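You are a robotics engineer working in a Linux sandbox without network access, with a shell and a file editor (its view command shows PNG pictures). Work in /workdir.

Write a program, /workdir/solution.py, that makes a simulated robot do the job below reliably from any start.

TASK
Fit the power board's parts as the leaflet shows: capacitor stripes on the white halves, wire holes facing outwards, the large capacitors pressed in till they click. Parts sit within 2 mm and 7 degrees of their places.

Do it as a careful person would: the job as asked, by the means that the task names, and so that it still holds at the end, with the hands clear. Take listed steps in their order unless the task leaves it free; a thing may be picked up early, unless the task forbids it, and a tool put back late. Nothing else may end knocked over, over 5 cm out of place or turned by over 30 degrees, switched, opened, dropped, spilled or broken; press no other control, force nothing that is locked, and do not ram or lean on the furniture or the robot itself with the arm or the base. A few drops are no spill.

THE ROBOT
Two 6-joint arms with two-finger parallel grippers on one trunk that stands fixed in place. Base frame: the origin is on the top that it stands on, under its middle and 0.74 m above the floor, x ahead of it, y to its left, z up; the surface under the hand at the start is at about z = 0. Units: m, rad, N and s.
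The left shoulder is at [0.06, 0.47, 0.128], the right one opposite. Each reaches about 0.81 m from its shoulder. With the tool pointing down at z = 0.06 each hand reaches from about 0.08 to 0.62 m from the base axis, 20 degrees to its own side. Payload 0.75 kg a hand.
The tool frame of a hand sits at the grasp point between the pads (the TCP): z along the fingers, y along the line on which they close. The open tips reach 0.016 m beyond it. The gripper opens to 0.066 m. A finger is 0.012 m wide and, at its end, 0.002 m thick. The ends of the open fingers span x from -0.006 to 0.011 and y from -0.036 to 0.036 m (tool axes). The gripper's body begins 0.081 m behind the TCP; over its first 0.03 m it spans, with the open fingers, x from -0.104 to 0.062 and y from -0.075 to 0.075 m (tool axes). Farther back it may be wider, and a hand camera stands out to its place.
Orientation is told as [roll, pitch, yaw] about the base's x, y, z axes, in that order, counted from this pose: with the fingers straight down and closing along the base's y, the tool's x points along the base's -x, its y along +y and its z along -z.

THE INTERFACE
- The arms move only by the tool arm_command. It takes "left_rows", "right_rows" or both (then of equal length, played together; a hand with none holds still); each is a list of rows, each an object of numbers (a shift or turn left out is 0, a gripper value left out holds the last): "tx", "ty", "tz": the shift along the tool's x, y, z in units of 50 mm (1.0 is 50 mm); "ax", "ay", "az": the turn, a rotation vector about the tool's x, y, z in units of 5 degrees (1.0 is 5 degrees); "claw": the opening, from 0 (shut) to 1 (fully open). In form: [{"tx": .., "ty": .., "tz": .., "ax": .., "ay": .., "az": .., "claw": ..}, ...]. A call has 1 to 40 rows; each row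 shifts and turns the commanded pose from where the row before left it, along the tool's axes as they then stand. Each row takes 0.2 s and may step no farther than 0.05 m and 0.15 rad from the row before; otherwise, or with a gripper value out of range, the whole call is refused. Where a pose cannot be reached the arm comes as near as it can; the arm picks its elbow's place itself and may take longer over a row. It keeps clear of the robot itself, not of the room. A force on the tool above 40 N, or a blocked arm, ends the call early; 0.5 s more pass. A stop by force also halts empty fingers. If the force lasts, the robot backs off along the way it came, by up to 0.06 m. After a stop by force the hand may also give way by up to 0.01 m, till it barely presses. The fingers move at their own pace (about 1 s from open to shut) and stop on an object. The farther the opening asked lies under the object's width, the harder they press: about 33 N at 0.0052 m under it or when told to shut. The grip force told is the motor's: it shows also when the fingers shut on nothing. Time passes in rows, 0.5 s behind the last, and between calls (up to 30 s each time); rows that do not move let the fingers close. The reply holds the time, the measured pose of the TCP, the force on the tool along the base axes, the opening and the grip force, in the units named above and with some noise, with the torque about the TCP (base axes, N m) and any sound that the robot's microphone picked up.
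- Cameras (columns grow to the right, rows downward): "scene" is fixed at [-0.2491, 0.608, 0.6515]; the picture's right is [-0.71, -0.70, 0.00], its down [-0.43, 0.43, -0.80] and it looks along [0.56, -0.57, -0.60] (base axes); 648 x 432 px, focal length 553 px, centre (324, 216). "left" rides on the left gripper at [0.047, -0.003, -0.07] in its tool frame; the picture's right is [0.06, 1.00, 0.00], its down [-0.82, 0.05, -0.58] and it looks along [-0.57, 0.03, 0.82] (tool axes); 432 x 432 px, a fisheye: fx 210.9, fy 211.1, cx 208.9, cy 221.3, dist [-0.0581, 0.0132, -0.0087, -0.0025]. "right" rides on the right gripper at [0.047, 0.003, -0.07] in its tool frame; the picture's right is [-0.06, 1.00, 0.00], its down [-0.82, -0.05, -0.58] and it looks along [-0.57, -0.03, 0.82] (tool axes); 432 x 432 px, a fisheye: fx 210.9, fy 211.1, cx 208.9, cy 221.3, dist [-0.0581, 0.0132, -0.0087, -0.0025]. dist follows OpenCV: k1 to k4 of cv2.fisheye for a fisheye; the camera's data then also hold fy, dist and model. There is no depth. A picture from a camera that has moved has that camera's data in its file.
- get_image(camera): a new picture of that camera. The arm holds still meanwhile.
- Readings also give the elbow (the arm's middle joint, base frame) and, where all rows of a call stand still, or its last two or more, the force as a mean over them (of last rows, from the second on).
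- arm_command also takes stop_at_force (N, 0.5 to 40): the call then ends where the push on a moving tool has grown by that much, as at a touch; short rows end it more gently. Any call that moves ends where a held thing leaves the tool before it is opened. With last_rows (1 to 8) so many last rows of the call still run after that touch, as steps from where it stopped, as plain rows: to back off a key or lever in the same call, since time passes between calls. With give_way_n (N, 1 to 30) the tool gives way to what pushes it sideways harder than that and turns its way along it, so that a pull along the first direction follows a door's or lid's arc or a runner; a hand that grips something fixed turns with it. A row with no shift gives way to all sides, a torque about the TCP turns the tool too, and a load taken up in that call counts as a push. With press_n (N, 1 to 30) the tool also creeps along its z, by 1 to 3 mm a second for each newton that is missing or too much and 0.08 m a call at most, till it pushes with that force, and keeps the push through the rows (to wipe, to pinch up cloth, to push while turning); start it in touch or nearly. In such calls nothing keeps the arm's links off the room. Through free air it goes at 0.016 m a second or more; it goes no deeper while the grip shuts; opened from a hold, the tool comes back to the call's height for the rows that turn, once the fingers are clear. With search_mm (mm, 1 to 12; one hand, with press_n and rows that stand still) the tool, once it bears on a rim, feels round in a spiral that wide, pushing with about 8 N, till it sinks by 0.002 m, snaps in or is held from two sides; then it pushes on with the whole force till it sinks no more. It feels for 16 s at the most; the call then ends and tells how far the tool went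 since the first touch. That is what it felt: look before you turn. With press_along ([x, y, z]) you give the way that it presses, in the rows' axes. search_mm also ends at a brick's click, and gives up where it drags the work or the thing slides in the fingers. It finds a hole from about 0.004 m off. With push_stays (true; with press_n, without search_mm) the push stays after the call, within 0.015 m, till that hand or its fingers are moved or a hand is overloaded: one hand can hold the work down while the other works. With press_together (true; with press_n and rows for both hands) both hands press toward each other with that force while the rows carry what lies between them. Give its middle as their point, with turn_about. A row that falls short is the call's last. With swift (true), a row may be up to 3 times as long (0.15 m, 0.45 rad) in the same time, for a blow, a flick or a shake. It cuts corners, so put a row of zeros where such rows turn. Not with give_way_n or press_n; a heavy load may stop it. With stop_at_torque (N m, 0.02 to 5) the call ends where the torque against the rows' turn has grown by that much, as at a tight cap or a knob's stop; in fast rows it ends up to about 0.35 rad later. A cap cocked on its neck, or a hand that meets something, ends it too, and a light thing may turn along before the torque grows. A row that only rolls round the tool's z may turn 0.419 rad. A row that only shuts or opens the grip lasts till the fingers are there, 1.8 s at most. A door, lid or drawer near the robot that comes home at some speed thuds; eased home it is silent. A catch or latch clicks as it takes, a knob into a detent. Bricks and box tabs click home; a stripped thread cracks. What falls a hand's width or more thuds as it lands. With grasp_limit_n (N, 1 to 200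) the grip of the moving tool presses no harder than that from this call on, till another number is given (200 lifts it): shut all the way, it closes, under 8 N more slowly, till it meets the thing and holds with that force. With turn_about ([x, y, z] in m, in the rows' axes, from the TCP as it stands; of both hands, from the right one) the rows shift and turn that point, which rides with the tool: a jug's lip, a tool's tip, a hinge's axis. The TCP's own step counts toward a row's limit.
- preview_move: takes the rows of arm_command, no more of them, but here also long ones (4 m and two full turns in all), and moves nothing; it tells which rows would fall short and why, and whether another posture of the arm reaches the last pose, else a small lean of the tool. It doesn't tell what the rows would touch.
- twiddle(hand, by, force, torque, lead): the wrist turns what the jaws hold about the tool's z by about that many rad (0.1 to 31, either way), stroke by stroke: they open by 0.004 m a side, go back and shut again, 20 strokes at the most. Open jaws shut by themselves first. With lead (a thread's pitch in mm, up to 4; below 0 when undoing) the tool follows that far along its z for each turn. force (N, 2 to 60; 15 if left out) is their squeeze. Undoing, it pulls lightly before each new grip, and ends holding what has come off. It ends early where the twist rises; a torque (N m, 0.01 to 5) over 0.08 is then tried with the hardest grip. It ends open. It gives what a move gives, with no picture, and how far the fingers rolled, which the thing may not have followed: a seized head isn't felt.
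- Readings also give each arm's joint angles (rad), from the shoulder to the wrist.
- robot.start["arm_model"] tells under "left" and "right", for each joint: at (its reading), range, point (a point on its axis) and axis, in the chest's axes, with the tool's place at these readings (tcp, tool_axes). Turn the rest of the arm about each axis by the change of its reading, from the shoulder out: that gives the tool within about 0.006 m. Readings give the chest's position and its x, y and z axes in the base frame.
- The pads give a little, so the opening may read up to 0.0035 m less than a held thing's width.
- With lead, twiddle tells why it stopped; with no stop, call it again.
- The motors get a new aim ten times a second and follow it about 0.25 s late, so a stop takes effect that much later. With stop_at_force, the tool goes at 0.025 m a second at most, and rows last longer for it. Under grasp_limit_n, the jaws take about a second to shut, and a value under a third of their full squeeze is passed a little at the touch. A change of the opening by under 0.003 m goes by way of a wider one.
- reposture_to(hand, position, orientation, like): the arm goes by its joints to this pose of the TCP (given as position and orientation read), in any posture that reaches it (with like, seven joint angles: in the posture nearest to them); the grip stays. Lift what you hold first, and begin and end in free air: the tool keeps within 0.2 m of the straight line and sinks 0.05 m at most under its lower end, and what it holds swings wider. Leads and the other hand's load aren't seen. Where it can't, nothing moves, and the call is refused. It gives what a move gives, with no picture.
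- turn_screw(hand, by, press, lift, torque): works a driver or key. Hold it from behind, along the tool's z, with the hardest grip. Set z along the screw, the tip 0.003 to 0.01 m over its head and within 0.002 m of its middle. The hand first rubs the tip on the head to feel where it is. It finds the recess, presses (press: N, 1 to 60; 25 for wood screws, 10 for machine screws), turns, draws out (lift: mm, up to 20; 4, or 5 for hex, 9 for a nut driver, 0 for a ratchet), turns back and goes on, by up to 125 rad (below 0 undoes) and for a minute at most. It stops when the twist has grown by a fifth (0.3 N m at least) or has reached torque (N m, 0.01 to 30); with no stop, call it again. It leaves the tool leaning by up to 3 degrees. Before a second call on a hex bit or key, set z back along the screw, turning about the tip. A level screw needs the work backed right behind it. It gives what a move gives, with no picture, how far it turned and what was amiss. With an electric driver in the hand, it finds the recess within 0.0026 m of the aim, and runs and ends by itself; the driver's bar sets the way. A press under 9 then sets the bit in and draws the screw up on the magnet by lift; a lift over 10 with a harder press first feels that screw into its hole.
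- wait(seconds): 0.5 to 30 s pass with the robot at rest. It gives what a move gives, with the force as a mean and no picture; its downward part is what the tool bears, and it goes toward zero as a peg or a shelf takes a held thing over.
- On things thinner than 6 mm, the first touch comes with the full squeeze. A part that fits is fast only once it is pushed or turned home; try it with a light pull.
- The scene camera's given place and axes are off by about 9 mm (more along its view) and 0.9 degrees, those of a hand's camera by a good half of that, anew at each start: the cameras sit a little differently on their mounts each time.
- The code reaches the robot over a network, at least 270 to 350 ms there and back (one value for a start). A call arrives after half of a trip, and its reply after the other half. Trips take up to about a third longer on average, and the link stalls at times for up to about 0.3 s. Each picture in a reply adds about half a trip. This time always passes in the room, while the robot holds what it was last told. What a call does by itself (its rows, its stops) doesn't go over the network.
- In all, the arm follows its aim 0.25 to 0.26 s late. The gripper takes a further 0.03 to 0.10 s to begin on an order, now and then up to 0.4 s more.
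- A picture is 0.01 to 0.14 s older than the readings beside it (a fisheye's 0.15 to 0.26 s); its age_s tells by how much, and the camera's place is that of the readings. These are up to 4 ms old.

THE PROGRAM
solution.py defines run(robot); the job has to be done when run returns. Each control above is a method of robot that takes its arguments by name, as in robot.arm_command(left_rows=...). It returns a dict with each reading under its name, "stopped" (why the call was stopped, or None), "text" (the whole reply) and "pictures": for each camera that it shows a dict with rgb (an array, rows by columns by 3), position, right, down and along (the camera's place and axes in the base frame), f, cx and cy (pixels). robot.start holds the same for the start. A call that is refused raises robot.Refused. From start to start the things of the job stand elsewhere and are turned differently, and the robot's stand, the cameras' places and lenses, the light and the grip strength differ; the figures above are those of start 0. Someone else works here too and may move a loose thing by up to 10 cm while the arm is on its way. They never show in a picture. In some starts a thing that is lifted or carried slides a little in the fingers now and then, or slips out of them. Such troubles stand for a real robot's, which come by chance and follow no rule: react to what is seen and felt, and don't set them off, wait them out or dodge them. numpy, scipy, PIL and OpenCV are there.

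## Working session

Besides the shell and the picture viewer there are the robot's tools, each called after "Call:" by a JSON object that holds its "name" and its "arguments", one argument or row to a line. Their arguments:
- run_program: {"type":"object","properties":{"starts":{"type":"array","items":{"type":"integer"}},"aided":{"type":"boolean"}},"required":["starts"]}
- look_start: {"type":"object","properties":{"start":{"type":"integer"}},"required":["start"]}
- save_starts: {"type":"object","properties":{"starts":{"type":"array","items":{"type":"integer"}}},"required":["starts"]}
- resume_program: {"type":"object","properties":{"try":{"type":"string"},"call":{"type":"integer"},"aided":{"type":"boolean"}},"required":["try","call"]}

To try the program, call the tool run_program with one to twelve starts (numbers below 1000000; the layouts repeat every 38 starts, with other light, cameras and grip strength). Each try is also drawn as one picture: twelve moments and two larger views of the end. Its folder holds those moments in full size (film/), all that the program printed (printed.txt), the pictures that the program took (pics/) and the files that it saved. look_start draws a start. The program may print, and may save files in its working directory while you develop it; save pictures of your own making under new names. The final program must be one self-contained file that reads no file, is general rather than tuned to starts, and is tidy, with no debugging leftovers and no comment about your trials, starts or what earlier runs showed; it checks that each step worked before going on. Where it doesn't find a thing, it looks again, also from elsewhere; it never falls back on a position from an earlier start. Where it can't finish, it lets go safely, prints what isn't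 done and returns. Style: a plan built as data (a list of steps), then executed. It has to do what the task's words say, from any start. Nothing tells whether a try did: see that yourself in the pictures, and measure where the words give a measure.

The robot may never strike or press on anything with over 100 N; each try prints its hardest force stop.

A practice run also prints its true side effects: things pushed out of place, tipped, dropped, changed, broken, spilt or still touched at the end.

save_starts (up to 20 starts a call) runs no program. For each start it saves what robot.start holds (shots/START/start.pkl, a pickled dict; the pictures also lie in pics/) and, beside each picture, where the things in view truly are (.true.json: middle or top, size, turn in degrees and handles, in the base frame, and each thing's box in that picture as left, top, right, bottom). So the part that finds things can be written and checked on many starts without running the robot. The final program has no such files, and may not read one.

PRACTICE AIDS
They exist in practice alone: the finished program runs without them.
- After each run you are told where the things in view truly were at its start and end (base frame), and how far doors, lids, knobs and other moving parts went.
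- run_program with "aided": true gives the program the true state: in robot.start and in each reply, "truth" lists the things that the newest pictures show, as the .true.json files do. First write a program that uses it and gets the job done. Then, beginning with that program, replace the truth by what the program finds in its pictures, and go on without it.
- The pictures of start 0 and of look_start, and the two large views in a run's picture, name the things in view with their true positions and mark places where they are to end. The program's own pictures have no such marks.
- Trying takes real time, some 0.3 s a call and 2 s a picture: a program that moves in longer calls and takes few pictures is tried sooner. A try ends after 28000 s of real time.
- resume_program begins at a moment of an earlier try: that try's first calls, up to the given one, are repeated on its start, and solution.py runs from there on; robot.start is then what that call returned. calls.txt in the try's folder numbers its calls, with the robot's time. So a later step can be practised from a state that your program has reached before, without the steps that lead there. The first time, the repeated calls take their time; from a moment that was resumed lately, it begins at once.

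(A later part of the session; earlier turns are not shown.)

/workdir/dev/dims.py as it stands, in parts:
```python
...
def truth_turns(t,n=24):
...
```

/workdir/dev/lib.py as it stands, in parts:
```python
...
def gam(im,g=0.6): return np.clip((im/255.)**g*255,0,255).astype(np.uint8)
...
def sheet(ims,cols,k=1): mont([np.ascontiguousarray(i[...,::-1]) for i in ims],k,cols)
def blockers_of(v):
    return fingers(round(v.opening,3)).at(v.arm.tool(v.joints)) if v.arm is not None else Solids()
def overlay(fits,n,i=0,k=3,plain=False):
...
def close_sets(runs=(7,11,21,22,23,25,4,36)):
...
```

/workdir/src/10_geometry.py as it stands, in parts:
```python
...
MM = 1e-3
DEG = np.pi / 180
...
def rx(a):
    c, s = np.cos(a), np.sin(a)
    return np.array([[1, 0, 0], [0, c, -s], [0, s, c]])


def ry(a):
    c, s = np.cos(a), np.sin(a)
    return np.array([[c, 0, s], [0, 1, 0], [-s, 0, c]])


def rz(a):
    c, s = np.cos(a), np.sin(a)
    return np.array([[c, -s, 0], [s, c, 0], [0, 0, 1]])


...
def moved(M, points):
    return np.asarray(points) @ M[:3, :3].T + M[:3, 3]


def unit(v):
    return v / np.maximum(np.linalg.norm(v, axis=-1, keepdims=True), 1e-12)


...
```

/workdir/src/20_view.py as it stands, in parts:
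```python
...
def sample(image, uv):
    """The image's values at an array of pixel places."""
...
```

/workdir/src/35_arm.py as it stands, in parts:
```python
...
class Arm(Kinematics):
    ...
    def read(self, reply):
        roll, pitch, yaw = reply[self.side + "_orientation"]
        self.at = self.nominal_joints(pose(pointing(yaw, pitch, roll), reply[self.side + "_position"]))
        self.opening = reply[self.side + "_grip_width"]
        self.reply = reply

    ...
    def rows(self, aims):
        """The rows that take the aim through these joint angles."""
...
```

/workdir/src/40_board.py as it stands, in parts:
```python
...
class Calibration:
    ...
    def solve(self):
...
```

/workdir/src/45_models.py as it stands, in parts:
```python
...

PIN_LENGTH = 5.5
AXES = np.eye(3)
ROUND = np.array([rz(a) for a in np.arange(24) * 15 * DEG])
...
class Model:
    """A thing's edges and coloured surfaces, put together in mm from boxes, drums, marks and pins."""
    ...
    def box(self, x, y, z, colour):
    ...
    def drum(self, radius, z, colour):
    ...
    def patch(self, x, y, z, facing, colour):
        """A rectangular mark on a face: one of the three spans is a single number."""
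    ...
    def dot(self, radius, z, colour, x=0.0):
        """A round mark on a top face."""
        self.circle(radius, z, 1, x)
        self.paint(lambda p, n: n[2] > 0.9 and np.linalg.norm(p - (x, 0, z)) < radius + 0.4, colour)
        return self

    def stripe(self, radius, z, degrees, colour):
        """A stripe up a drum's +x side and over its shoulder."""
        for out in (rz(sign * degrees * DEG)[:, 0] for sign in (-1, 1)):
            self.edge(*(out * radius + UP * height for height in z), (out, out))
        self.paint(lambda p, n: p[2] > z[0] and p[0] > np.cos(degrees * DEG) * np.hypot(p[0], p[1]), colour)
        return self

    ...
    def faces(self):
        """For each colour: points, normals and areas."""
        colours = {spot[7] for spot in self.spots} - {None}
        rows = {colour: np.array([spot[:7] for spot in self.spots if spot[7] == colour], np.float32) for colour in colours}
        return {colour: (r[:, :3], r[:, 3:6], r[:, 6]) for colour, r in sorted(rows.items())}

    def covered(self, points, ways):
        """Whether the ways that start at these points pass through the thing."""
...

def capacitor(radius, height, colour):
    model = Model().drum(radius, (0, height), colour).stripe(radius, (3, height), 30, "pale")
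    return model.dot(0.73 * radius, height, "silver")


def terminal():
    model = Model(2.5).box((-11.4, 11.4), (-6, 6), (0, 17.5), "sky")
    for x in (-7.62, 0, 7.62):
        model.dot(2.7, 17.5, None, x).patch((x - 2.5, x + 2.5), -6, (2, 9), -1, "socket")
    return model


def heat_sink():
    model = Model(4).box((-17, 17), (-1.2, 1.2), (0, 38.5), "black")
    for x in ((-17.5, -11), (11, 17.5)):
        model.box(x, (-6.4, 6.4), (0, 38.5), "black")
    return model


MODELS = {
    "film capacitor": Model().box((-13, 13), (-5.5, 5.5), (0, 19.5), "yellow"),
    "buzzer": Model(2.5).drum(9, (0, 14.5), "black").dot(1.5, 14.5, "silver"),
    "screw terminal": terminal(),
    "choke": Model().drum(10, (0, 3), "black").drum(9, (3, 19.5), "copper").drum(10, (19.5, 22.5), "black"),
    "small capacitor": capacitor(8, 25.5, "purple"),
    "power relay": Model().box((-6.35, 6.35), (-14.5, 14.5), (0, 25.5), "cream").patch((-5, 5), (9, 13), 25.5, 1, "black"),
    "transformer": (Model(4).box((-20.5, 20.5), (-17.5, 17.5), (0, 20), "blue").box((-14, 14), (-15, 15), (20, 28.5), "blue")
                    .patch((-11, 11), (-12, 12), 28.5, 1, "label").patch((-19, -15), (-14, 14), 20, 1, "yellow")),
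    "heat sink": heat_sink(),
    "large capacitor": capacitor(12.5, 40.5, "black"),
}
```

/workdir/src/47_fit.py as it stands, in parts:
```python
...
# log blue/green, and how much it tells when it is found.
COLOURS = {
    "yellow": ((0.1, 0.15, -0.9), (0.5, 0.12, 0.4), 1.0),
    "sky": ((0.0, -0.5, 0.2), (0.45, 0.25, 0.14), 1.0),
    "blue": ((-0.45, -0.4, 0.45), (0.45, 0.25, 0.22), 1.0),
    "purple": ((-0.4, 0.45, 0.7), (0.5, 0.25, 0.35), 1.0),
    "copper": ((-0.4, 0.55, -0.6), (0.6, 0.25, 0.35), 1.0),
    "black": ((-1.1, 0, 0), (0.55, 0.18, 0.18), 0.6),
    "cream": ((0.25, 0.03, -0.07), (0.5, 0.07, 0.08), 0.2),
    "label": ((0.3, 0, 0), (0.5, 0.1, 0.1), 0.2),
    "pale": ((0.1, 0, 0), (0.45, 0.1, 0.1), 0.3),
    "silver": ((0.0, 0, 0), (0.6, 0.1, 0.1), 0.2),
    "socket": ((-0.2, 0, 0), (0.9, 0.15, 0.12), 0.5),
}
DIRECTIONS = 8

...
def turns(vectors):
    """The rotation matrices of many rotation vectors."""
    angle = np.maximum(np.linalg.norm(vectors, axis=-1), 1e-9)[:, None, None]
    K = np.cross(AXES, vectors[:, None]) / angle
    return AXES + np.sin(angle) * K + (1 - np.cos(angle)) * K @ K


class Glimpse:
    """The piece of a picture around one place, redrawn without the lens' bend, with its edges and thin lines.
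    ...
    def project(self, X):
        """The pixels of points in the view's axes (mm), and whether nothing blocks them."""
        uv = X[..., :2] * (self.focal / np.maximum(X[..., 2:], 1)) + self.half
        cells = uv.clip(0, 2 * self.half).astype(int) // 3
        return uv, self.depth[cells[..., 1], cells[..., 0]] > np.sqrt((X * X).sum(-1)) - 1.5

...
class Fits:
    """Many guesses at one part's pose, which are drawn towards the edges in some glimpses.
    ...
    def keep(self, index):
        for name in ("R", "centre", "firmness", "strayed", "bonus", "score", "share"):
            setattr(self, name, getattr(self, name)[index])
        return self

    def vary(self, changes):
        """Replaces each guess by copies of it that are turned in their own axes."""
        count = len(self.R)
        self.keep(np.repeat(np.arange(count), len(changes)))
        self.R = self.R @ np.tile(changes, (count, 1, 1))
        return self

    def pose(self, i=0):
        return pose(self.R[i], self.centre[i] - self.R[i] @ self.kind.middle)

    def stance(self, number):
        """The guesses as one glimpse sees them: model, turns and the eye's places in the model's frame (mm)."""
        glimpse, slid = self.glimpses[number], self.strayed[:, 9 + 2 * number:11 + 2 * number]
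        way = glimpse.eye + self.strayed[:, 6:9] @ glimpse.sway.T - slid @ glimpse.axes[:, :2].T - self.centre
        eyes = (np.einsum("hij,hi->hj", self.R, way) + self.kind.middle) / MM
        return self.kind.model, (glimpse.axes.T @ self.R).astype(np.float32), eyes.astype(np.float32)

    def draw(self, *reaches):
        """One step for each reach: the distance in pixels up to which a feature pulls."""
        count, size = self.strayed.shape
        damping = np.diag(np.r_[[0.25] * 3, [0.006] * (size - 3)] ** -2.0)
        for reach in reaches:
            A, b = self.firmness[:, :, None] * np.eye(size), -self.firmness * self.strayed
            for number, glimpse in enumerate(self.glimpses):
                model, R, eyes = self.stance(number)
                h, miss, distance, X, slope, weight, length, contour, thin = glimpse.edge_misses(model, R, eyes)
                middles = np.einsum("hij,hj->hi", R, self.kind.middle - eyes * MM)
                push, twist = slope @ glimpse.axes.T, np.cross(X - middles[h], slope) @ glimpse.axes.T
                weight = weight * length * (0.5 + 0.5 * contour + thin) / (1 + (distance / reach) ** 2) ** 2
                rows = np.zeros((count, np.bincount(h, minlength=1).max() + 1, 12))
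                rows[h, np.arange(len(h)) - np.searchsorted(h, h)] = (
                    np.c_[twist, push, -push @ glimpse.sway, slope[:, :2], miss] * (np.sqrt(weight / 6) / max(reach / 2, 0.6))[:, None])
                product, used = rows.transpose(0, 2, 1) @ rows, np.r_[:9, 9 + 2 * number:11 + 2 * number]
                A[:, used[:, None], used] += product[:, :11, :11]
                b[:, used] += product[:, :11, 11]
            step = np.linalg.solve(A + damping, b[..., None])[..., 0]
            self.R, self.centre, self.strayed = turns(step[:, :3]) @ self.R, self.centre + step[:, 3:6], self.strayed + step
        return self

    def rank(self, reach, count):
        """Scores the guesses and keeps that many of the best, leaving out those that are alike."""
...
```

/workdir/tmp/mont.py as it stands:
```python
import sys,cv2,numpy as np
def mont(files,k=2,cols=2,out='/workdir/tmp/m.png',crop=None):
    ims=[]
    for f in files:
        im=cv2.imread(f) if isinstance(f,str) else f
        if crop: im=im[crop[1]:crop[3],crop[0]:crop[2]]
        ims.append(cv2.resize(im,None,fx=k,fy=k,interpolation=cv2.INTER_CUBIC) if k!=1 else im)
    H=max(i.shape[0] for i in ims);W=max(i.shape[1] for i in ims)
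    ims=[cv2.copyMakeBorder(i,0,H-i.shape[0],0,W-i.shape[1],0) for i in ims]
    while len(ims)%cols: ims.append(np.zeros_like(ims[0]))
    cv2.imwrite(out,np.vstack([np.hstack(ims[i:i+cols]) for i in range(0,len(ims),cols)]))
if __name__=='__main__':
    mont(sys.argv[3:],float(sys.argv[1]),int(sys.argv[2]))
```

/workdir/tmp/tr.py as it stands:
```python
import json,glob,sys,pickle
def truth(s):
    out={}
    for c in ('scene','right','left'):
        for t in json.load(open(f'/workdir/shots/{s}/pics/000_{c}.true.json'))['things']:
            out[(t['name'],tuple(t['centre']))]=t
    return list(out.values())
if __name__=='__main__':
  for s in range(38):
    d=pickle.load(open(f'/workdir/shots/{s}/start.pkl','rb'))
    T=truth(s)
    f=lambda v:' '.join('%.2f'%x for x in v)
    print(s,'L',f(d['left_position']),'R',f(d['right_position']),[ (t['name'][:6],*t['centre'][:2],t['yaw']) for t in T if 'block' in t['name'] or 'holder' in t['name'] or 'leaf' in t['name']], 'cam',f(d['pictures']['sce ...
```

View /workdir/tmp/m.png

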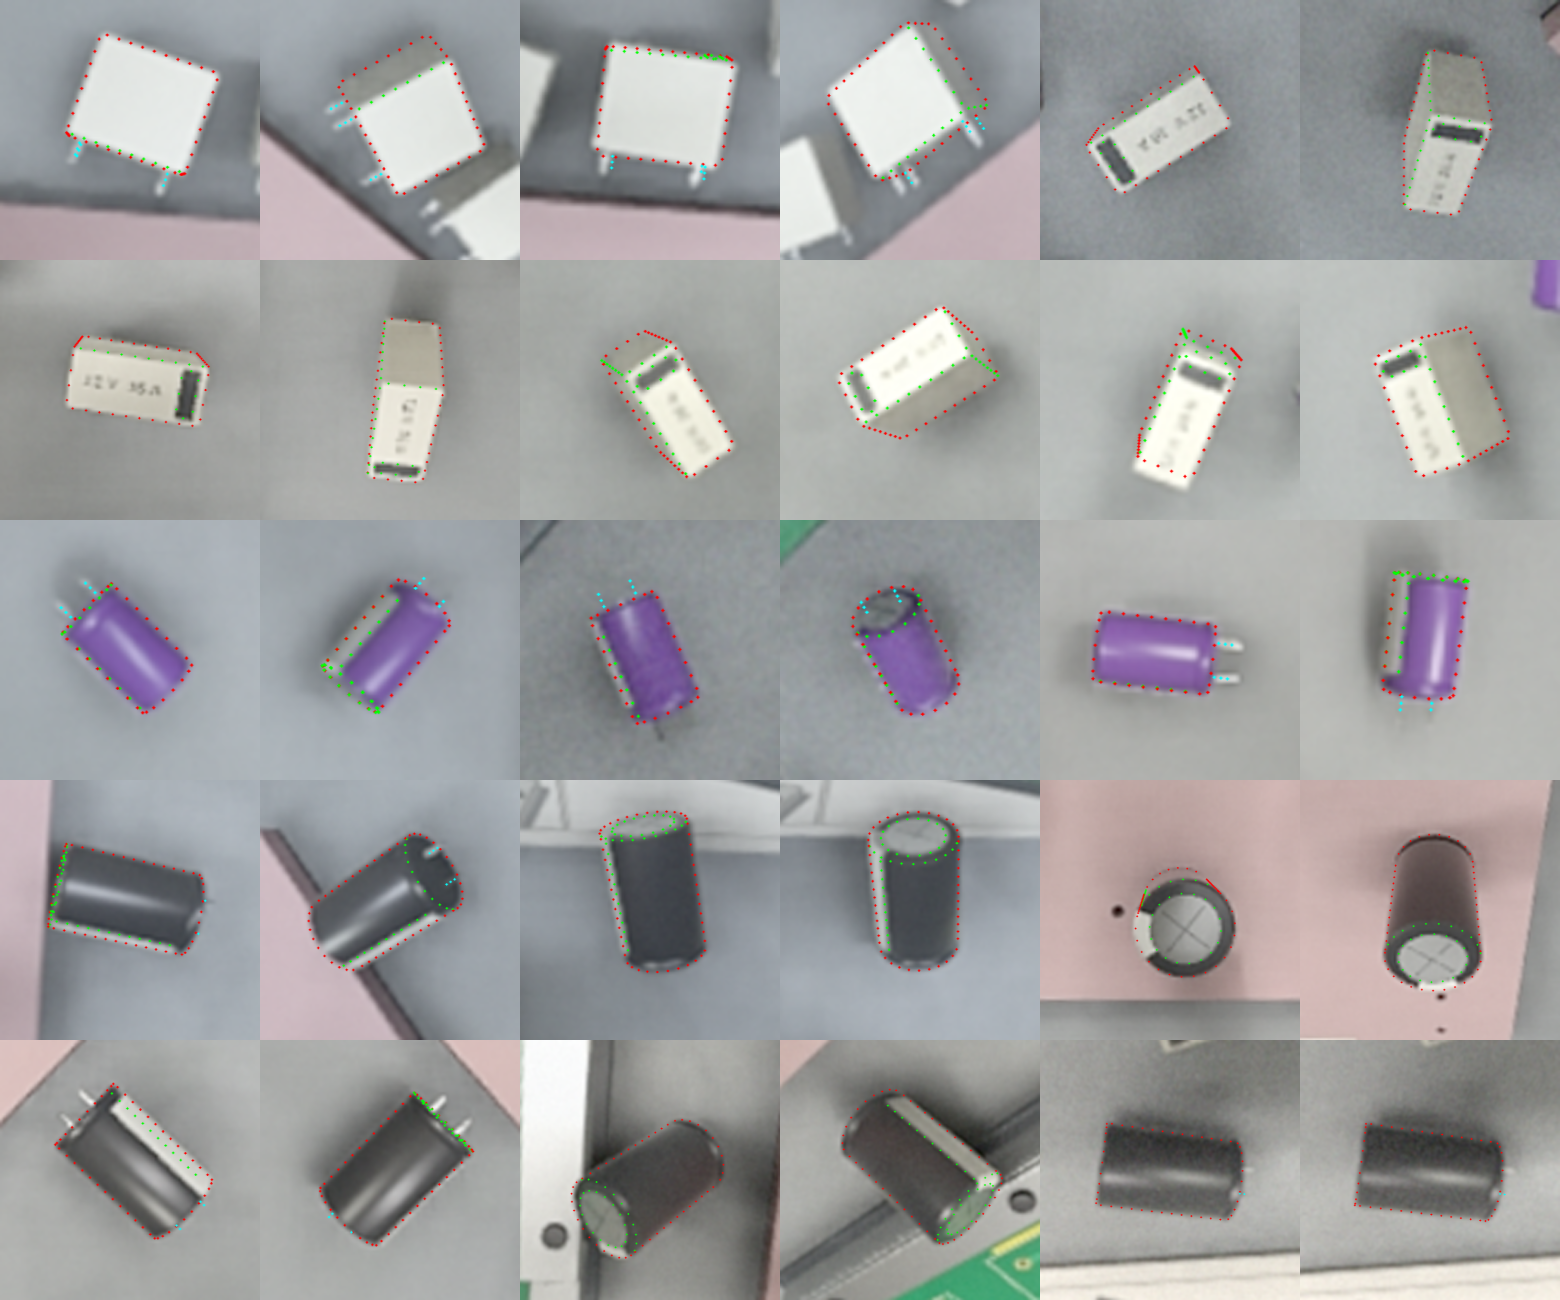

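```bash
cd /workdir; python - <<'E'
p='src/45_models.py'; s=open(p).read()
s=s.replace("PIN_LENGTH = 5.5","PIN_LENGTH = 6.0")
a=s.index("def capacitor(")
s=s[:a]+'''def capacitor(radius, height, colour):
    model = Model().drum(radius, (0, height), colour).stripe(radius, (3.5, height), 24, "pale")
    return model.dot(0.72 * radius, height, "silver")


def terminal():
    model = Model(2.5).box((-11.4, 11.4), (-5.8, 5.8), (0, 16.8), "sky")
    for x in (-7.62, 0, 7.62):
        model.dot(2.5, 16.8, None, x).patch((x - 2.5, x + 2.5), -5.8, (2.5, 9.5), -1, "socket")
    return model


def heat_sink():
    model = Model(4).box((-17, 17), (-1.6, 1.6), (0, 37.6), "black").box((-8, 8), (-6.3, -1.6), (2.4, 22.4), "black")
    for x in (-16.8, -10.2, 10.2, 16.8):
        model.box((x - 0.6, x + 0.6), (-6.3, 6.3), (0, 37.6), "black")
    return model.patch((-2.2, 2.2), -6.3, (14.3, 18.7), -1, "silver")


def transformer():
    model = Model(4).box((-20.1, 20.1), (-17.1, 17.1), (0, 21.8), "blue").box((-13.4, 13.4), (-15, 15), (21.8, 27.9), "blue")
    return model.patch((-10.9, 10.9), (-12.4, 12.4), 27.9, 1, "label").patch((-19.3, -15), (-13.4, 13.4), 21.8, 1, "yellow")


MODELS = {
    "film capacitor": Model().box((-13, 13), (-5.3, 5.3), (0, 18.9), "yellow"),
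    "buzzer": Model(2.5).drum(8.8, (0, 13.7), "black").dot(1.5, 13.7, "silver"),
    "screw terminal": terminal(),
    "choke": Model().drum(9.9, (0, 3), "black").drum(9.2, (3, 19), "copper").drum(9.9, (19, 21.9), "black"),
    "small capacitor": capacitor(7.9, 24.7, "purple"),
    "power relay": Model().box((-6.4, 6.4), (-14.5, 14.5), (0, 24.8), "cream").patch((-5.1, 5.1), (9, 12.6), 24.8, 1, "black"),
    "transformer": transformer(),
    "heat sink": heat_sink(),
    "large capacitor": capacitor(12.3, 39.7, "black"),
}
'''
open(p,'w').write(s)
E
cd dev; cat > cols.py <<'E'
from lib import *
from dims import truth_turns
S={}; rng=np.random.default_rng(0); out=[]
for run,t,vs,_ in close_sets():
    k=KINDS[t['name']]; c=np.array(t['centre']); gs=[Glimpse(v,c,k.radius+0.014,blockers_of(v),1.0*MM) for v in vs]
    R=truth_turns(t)
    if k.round: R=np.array([r@s for r in R for s in ROUND[::3]])
    R=np.repeat(R,5,0); cs=c+R[:,:,2]*0.003+np.tile([[0,0,0],[3,0,0],[-3,0,0],[0,3,0],[0,-3,0]],(len(R)//5,1))*MM
    f=Fits(k,gs,R,cs,[0.02]*3+[0.004,0.004,0.0007]).draw(5,3,2,1.5).rank(1.3,1)
    for n,g in enumerate(gs):
        model,R,eyes=f.stance(n)
        for colour,(P,N,A) in model.faces.items():
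            ways=eyes[:,None]-P; X=-ways@R.transpose(0,2,1); uv,free=g.project(X)
            w=(A*np.maximum((unit(ways)*N).sum(-1),0)*(free&~model.covered(P,ways)))[0]
            T=sample(g.tint,uv)[0]; S.setdefault((t['name'],colour),[]).append(T[rng.random(len(w))<w/12])
    out.append(gs[0].tint[[3,-4],::4].reshape(-1,3))
S[('bg','bg')]=out
for k,v in sorted(S.items()):
    v=np.vstack(v)
    if len(v)>5: print(k,len(v),*[np.percentile(v[:,i],[5,25,50,75,95]).round(2) for i in range(3)])
E
python cols.py
```

```text
('bg', 'bg') 6228 [-0.42 -0.11 -0.02  0.05  0.19] [-0.01 -0.    0.    0.01  0.22] [-0.02 -0.    0.    0.01  0.02]
('buzzer', 'black') 415 [-1.44 -1.   -0.69 -0.5  -0.06] [-0.01  0.    0.01  0.02  0.03] [-0.03 -0.01  0.    0.01  0.04]
('buzzer', 'silver') 6 [-0.13 -0.08 -0.01  0.13  0.2 ] [0.   0.01 0.01 0.02 0.02] [-0.02 -0.01 -0.    0.    0.  ]
('choke', 'black') 365 [-1.16 -0.9  -0.7  -0.65 -0.6 ] [-0.    0.01  0.02  0.02  0.19] [-0.12 -0.    0.01  0.02  0.03]
('choke', 'copper') 180 [-1.47 -1.29 -1.08 -0.9  -0.45] [0.21 0.43 0.56 0.68 0.85] [-0.81 -0.66 -0.53 -0.3  -0.11]
('film capacitor', 'yellow') 698 [-0.59 -0.02  0.05  0.2   0.3 ] [0.02 0.12 0.14 0.16 0.18] [-1.04 -0.87 -0.73 -0.57 -0.4 ]
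('heat sink', 'black') 1374 [-1.92 -1.4  -1.13 -0.91 -0.69] [-0.03 -0.01  0.    0.01  0.12] [-0.03  0.01  0.03  0.05  0.06]
('large capacitor', 'black') 2041 [-1.4  -1.18 -0.99 -0.63 -0.1 ] [-0.02  0.    0.02  0.03  0.22] [-0.04 -0.01  0.01  0.03  0.05]
('large capacitor', 'pale') 71 [-1.22 -0.54 -0.07  0.22  0.33] [-0.01  0.01  0.01  0.02  0.03] [-0.06 -0.05 -0.02 -0.01  0.02]
('large capacitor', 'silver') 251 [-0.93 -0.58 -0.3   0.01  0.52] [-0.02  0.    0.01  0.02  0.03] [-0.06 -0.03 -0.01  0.01  0.02]
('power relay', 'black') 116 [-1.07 -0.83 -0.64 -0.44 -0.02] [-0.    0.01  0.02  0.03  0.04] [-0.04 -0.02 -0.01  0.01  0.03]
('power relay', 'cream') 1843 [-0.37 -0.08  0.36  0.45  0.53] [0.   0.02 0.03 0.04 0.05] [-0.11 -0.08 -0.06 -0.05 -0.01]
('screw terminal', 'sky') 951 [-0.71 -0.16  0.03  0.08  0.16] [-0.51 -0.45 -0.39 -0.32 -0.11] [0.1  0.21 0.24 0.26 0.27]
('screw terminal', 'socket') 82 [-0.61 -0.42 -0.28 -0.03  0.22] [-0.32 -0.24 -0.14 -0.09 -0.04] [0.05 0.09 0.13 0.18 0.23]
('small capacitor', 'pale') 59 [-0.94 -0.52 -0.35 -0.21 -0.05] [0.01 0.02 0.04 0.1  0.28] [-0.06 -0.02  0.03  0.18  0.52]
('small capacitor', 'purple') 960 [-0.77 -0.54 -0.43 -0.29 -0.06] [0.05 0.24 0.36 0.44 0.51] [0.13 0.44 0.63 0.75 0.84]
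('small capacitor', 'silver') 16 [-0.71 -0.65 -0.52 -0.37 -0.31] [-0.04 -0.02 -0.01  0.01  0.04] [-0.01  0.01  0.02  0.04  0.17]
('transformer', 'blue') 1138 [-0.88 -0.53 -0.36 -0.19  0.02] [-0.5  -0.41 -0.32 -0.19 -0.06] [0.15 0.34 0.43 0.49 0.53]
('transformer', 'label') 446 [-0.    0.29  0.43  0.51  0.57] [-0.03  0.01  0.03  0.03  0.04] [-0.05 -0.03 -0.01  0.02  0.08]
('transformer', 'yellow') 93 [-0.19 -0.02  0.02  0.16  0.25] [0.05 0.12 0.14 0.15 0.16] [-1.07 -0.86 -0.69 -0.57 -0.34]
```

```bash
cd /workdir; python - <<'E'
p='src/47_fit.py'; s=open(p).read()
a=s.index("COLOURS = {"); b=s.index("DIRECTIONS = 8")
s=s[:a]+'''COLOURS = {
    "yellow": ((0.0, 0.14, -0.8), (0.6, 0.12, 0.35), 1.0),
    "sky": ((-0.25, -0.42, 0.22), (0.55, 0.22, 0.12), 1.0),
    "blue": ((-0.45, -0.35, 0.42), (0.55, 0.24, 0.2), 1.0),
    "purple": ((-0.45, 0.38, 0.68), (0.55, 0.25, 0.35), 1.0),
    "copper": ((-0.9, 0.58, -0.55), (0.65, 0.28, 0.33), 1.0),
    "black": ((-1.6, 0.04, 0.0), (0.72, 0.2, 0.14), 0.7),
    "cream": ((0.3, 0.035, -0.075), (0.6, 0.07, 0.06), 0.3),
    "label": ((0.4, 0.02, -0.01), (0.35, 0.1, 0.1), 0.3),
    "pale": ((0.1, 0.02, -0.02), (0.45, 0.12, 0.12), 0.4),
    "silver": ((-0.1, 0.0, 0.0), (0.5, 0.1, 0.1), 0.4),
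    "socket": ((-0.5, 0.0, 0.0), (1.1, 0.16, 0.11), 0.7),
}
'''+s[b:]
s=s.replace('''    def pose(self, i=0):''','''    def shake(self, copies, angle, distance):
        """Replaces each guess by itself and by copies that are a little off, as far as the doubts allow."""
        count = len(self.R)
        self.keep(np.repeat(np.arange(count), copies))
        spread = np.minimum(np.repeat([angle, distance], 3), self.firmness[:, :6] ** -0.5)
        steps = np.random.default_rng(0).normal(size=spread.shape) * spread * (np.arange(count * copies) % copies > 0)[:, None]
        self.strayed[:, 9:] *= ~steps.any(1)[:, None]
        return self._move(np.c_[steps, 0 * self.strayed[:, 6:]])

    def _move(self, steps):
        self.R, self.centre, self.strayed = turns(steps[:, :3]) @ self.R, self.centre + steps[:, 3:6], self.strayed + steps
        return self

    def pose(self, i=0):''')
s=s.replace('''            step = np.linalg.solve(A + damping, b[..., None])[..., 0]
            self.R, self.centre, self.strayed = turns(step[:, :3]) @ self.R, self.centre + step[:, 3:6], self.strayed + step
''','''            self._move(np.linalg.solve(A + damping, b[..., None])[..., 0])
''')
open(p,'w').write(s)
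E
cd dev; cat > f2.py <<'E'
from lib import *
import copy
FLAT=np.array([rz(y*DEG)@R for R in (AXES,rx(np.pi),rx(np.pi/2),rx(-np.pi/2),ry(np.pi/2),ry(-np.pi/2)) for y in range(0,360,15)])
LEAN=np.array([rz(y*DEG)@ry(t*DEG)@rz(s*DEG) for t in (20,45,70,90) for y in range(0,360,30) for s in range(0,180,30)])
LEANR=np.array([rz(y*DEG)@ry(t*DEG) for t in (20,45,70) for y in range(0,360,20)])
FLIPS=np.array([AXES,rz(np.pi),rx(np.pi),ry(np.pi)])
def search(k,gs,c):
    res=[]
    spins=np.array([f@r for f in FLIPS[::2] for r in ROUND])
    for flat,R,doubt in ((1,FLAT,[0.02,0.02,0.5]),(0,LEANR if k.round else LEAN,[0.5]*3)):
        f=Fits(k,gs,R,c,doubt+[0.008]*3).draw(7,5,3).rank(2.5,12).shake(8,0.1,0.003).draw(4,3,2).rank(1.8,4)
        f.vary(spins if k.round else CUBE).draw(3,2).rank(1.5,6).shake(8,0.08,0.002).draw(2.5,1.5,1.2,1).rank(1.0,4)
        res.append(f)
    return res
if __name__=='__main__':
  names=sys.argv[1:] or KINDS; rng=np.random.default_rng(0); rows=[]
  for run,t,vs,_ in close_sets():
    k=KINDS[t['name']]; c=np.array(t['centre'])+rng.normal(size=3)*0.002; t0=time.process_time()
    gs=[Glimpse(v,c,k.radius+0.016,blockers_of(v),0.8*MM) for v in vs]
    a,b=search(k,gs,c); f=a if a.score[0]+0.07*abs(a.score[0])+5>b.score[0] else b
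    M=f.pose(); d=(moved(M,[0,0,(k.size[2]-0.006)/2])-t['centre'])/MM
    rows.append((run,vs[0].name,t,f,a,b,d,time.process_time()-t0))
  ims=[]
  for run,side,t,f,a,b,d,dt in rows:
    near=[r[6] for r in rows if r[:2]==(run,side)]; e=d-np.median(near,0) if len(near)>2 else d*0; M=f.pose(); k=f.kind
    tilt=np.arccos(M[2,2])/DEG; dy=(np.arctan2(M[1,0],M[0,0])/DEG-t['yaw']+180)%360-180
    if k.name in('film capacitor','choke','buzzer'): dy=(dy+90)%180-90
    if k.name in('choke','buzzer') and t['tilt']<20 or abs(M[2,0])>0.9: dy=0
    bad=np.linalg.norm(e)>3.5 or abs(tilt-t['tilt'])>7 or abs(dy)>(25 if k.round else 7)
    if bad:
        print(len(ims)//2,run,t['name'],t['centre'],t['yaw'],t['tilt'],'| e',e.round(1),'tilt %.0f dy %.0f'%(tilt,dy),'flat' if f is a else 'lean',a.score.round(),b.score.round(),f.share[0].round(2))
        ims+=[cv2.resize(overlay(f,n),(195,195),interpolation=cv2.INTER_AREA) for n in range(2)]
  print('bad',len(ims)//2,'of',len(rows),'time',np.mean([r[-1] for r in rows]))
  for n in KINDS: print(n,np.sort([r[3].share[0] for r in rows if r[2]['name']==n]).round(2)[[0,1,2,-1]])
  sheet(ims[:48],8)
E
time python f2.py
```

```text
0 11 large capacitor [0.33, 0.18, 0.029] -170.0 0 | e [-1.1 -0.2 -0.4] tilt 0 dy -26 flat [575. 575. 560. 556.] [540. 488. 480. 471.] 0.57
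1 11 heat sink [0.365, -0.268, 0.007] 0.0 90 | e [ 0.   0.1 -1.1] tilt 90 dy -180 flat [710. 684. 672. 661.] [702. 668. 584. 556.] 0.4
2 21 buzzer [0.171, 0.03, 0.01] -14.0 0 | e [-4.2  0.  -4.3] tilt 12 dy 0 lean [ -6.  -9.  -9. -10.] [86. 86. 85. 85.] 0.2
3 21 large capacitor [0.463, -0.01, 0.013] -13.0 90 | e [ 3.3  0.  -1.7] tilt 91 dy 0 flat [687. 667. 663. 653.] [711. 700. 685. 680.] 0.68
4 21 heat sink [0.115, -0.207, 0.007] -174.0 90 | e [-1.3  2.3  3.6] tilt 90 dy 1 flat [471. 418. 307. 297.] [346. 313. 311. 307.] 0.31
5 22 large capacitor [0.258, 0.257, 0.03] 61.0 0 | e [-0.7  0.9 -0.4] tilt 1 dy -28 flat [452. 432. 424. 423.] [309. 308. 277. 205.] 0.44
6 22 buzzer [0.066, -0.088, 0.01] 103.0 0 | e [-23.5   3.9   0.8] tilt 90 dy 0 flat [-125. -129. -135. -137.] [-184. -189. -192. -206.] -0.37
7 22 power relay [0.479, -0.282, 0.018] -118.0 17 | e [-0.8  0.4  6.6] tilt 22 dy -1 lean [238. 199. 191. 187.] [320. 241. 241. 231.] 0.54
8 23 screw terminal [0.286, 0.406, 0.006] 126.0 90 | e [-0.7  1.   4.3] tilt 85 dy -5 lean [180. 154. 140. 121.] [212. 200. 194. 183.] 0.38
9 23 small capacitor [0.101, 0.186, 0.008] 46.0 90 | e [-0.4 -0.1 -1.3] tilt 90 dy -180 flat [246. 240. 237. 228.] [242. 237. 221. 220.] 0.55
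10 25 large capacitor [0.085, 0.202, 0.013] 147.0 90 | e [-2.  -0.7 -4.8] tilt 90 dy -0 flat [441. 422. 380. 372.] [442. 421. 369. 355.] 0.55
11 25 screw terminal [0.189, 0.184, 0.006] 103.0 90 | e [ 0.1 -1.1  0.2] tilt 90 dy 180 flat [282. 182. 169. 153.] [183. 150. 138. 134.] 0.49
12 4 large capacitor [0.462, 0.387, 0.013] 36.0 90 | e [ 4.2 -5.4 -1.1] tilt 92 dy 180 flat [467. 459. 449. 425.] [454. 424. 390. 379.] 0.56
13 4 large capacitor [0.37, 0.33, 0.03] 26.0 0 | e [ 0.7 -0.9 -0.1] tilt 0 dy -109 flat [529. 523. 521. 511.] [417. 349. 341. 201.] 0.55
14 4 small capacitor [0.483, 0.223, 0.008] -125.0 90 | e [ 0.3 -1.4 -3.3] tilt 90 dy -0 flat [295. 294. 288. 284.] [306. 286. 283. 279.] 0.64
15 36 power relay [0.441, 0.257, 0.016] -135.0 0 | e [-0.8  3.4  1.5] tilt 0 dy 1 flat [507. 401. 400. 288.] [508. 400. 291. 277.] 0.82
16 36 large capacitor [0.412, 0.083, 0.013] -35.0 90 | e [ 1.2  1.6 -5.9] tilt 90 dy 1 flat [405. 405. 405. 398.] [415. 409. 408. 407.] 0.54
17 36 heat sink [0.385, -0.15, 0.007] 0.0 90 | e [ 0.  -4.1  0.6] tilt 90 dy -179 flat [670. 654. 626. 615.] [673. 650. 647. 642.] 0.42
bad 18 of 111 time 0.4439851140990992
film capacitor [0.47 0.68 0.71 0.83]
buzzer [-0.37  0.2   0.4   0.71]
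screw terminal [0.38 0.42 0.45 0.78]
choke [0.48 0.51 0.54 0.63]
small capacitor [0.46 0.46 0.48 0.67]
power relay [0.44 0.46 0.48 0.82]
transformer [0.49 0.62 0.64 0.75]
heat sink [0.31 0.4  0.42 0.6 ]
large capacitor [0.44 0.49 0.52 0.68]
real	0m50.310s
user	0m49.344s
sys	0m0.960s
```

View /workdir/tmp/m.png

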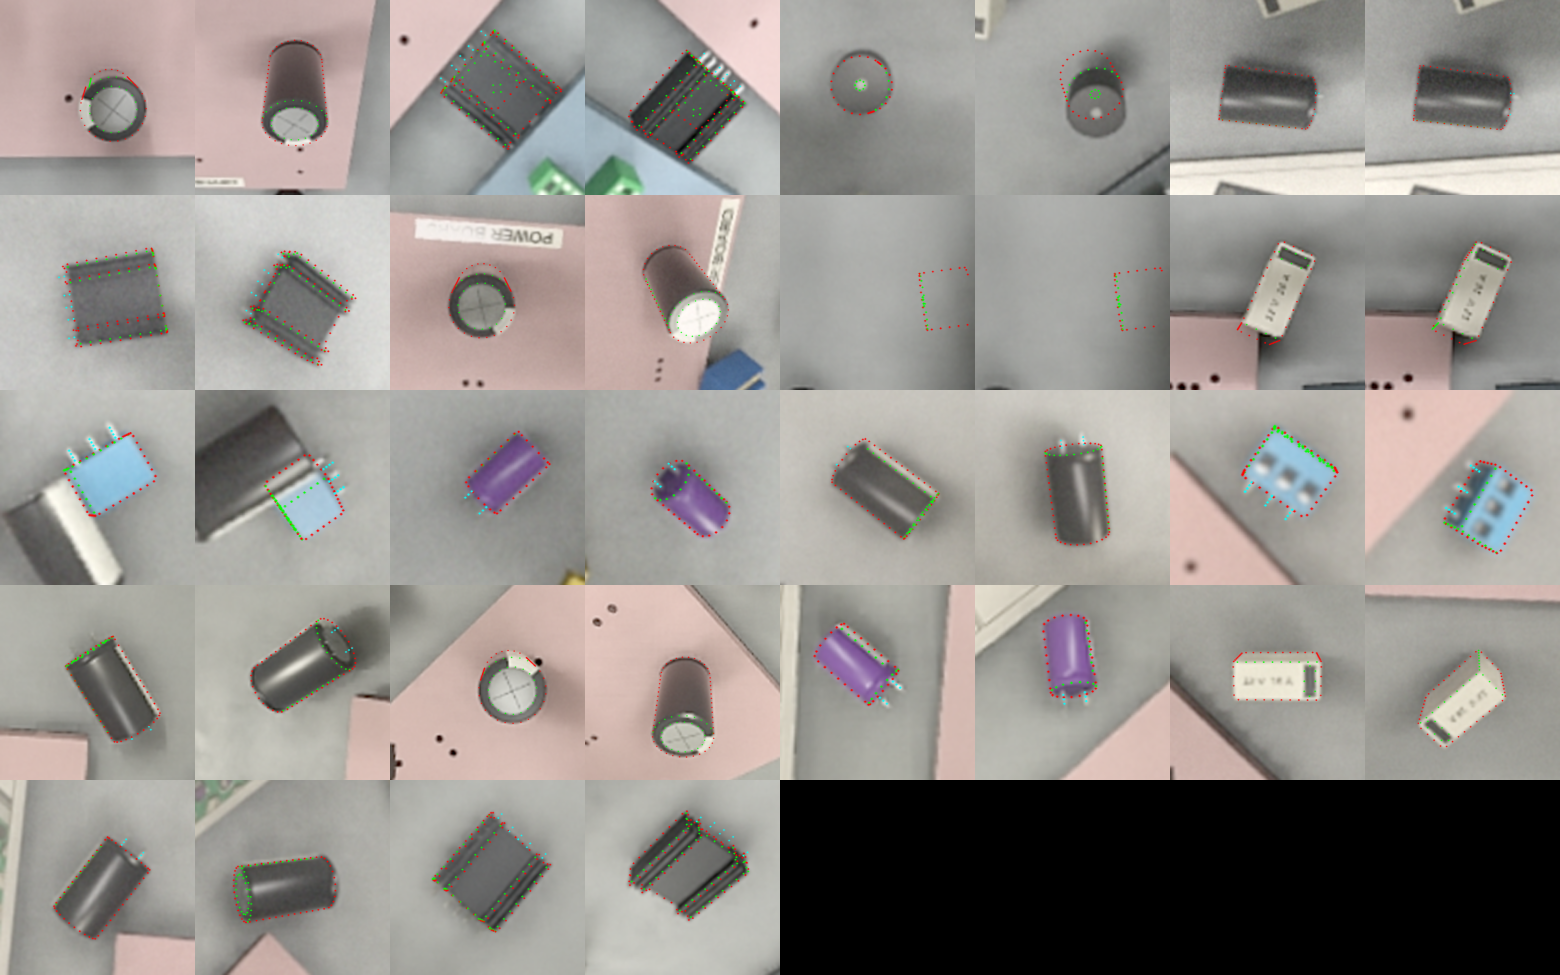

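```bash
cd /workdir/dev; cat > v5.py <<'E'
from lib import *
from f2 import search
import f2
ims=[]
def ortho(f,n,origin,u,v,half,M=None):
    g=f.glimpses[n]; _,R,eyes=f.stance(n); a,b=np.meshgrid(*[np.linspace(-half,half,390)]*2)
    P=np.array(origin)+a[...,None]*np.array(u)-b[...,None]*np.array(v); uv,_=g.project((P-eyes[0])@R[0].T)
    im=gam(cv2.remap(g.rgb,uv.astype(np.float32),None,cv2.INTER_CUBIC).clip(0,255))
    for t in range(-half//5*5+5,half,5):
        x=int((t+half)/2/half*389); im[x,::6]=(255,0,0); im[::6,x]=(255,0,0)
    return im
for run,t,vs,_ in close_sets((25,11,4,22)):
    k=KINDS[t['name']]; c=np.array(t['centre'])
    if (run,t['centre'][0])==(25,0.189) or 'capacitor' in t['name'] and k.round and t['tilt']<5:
        gs=[Glimpse(v,c,k.radius+0.016,blockers_of(v),0.8*MM) for v in vs]; f=search(k,gs,c)[0]; print(run,t['name'])
        if k.round: ims.append(ortho(f,0,(0,0,k.size[2]/MM),(1,0,0),(0,1,0),15))
        else: ims+=[ortho(f,n,(0,5.8,10),(1,0,0),(0,0,1),15) for n in (0,1)]
sheet(ims[:8],4)
E
python v5.py
```

```text
25 screw terminal
11 large capacitor
4 large capacitor
22 large capacitor
```

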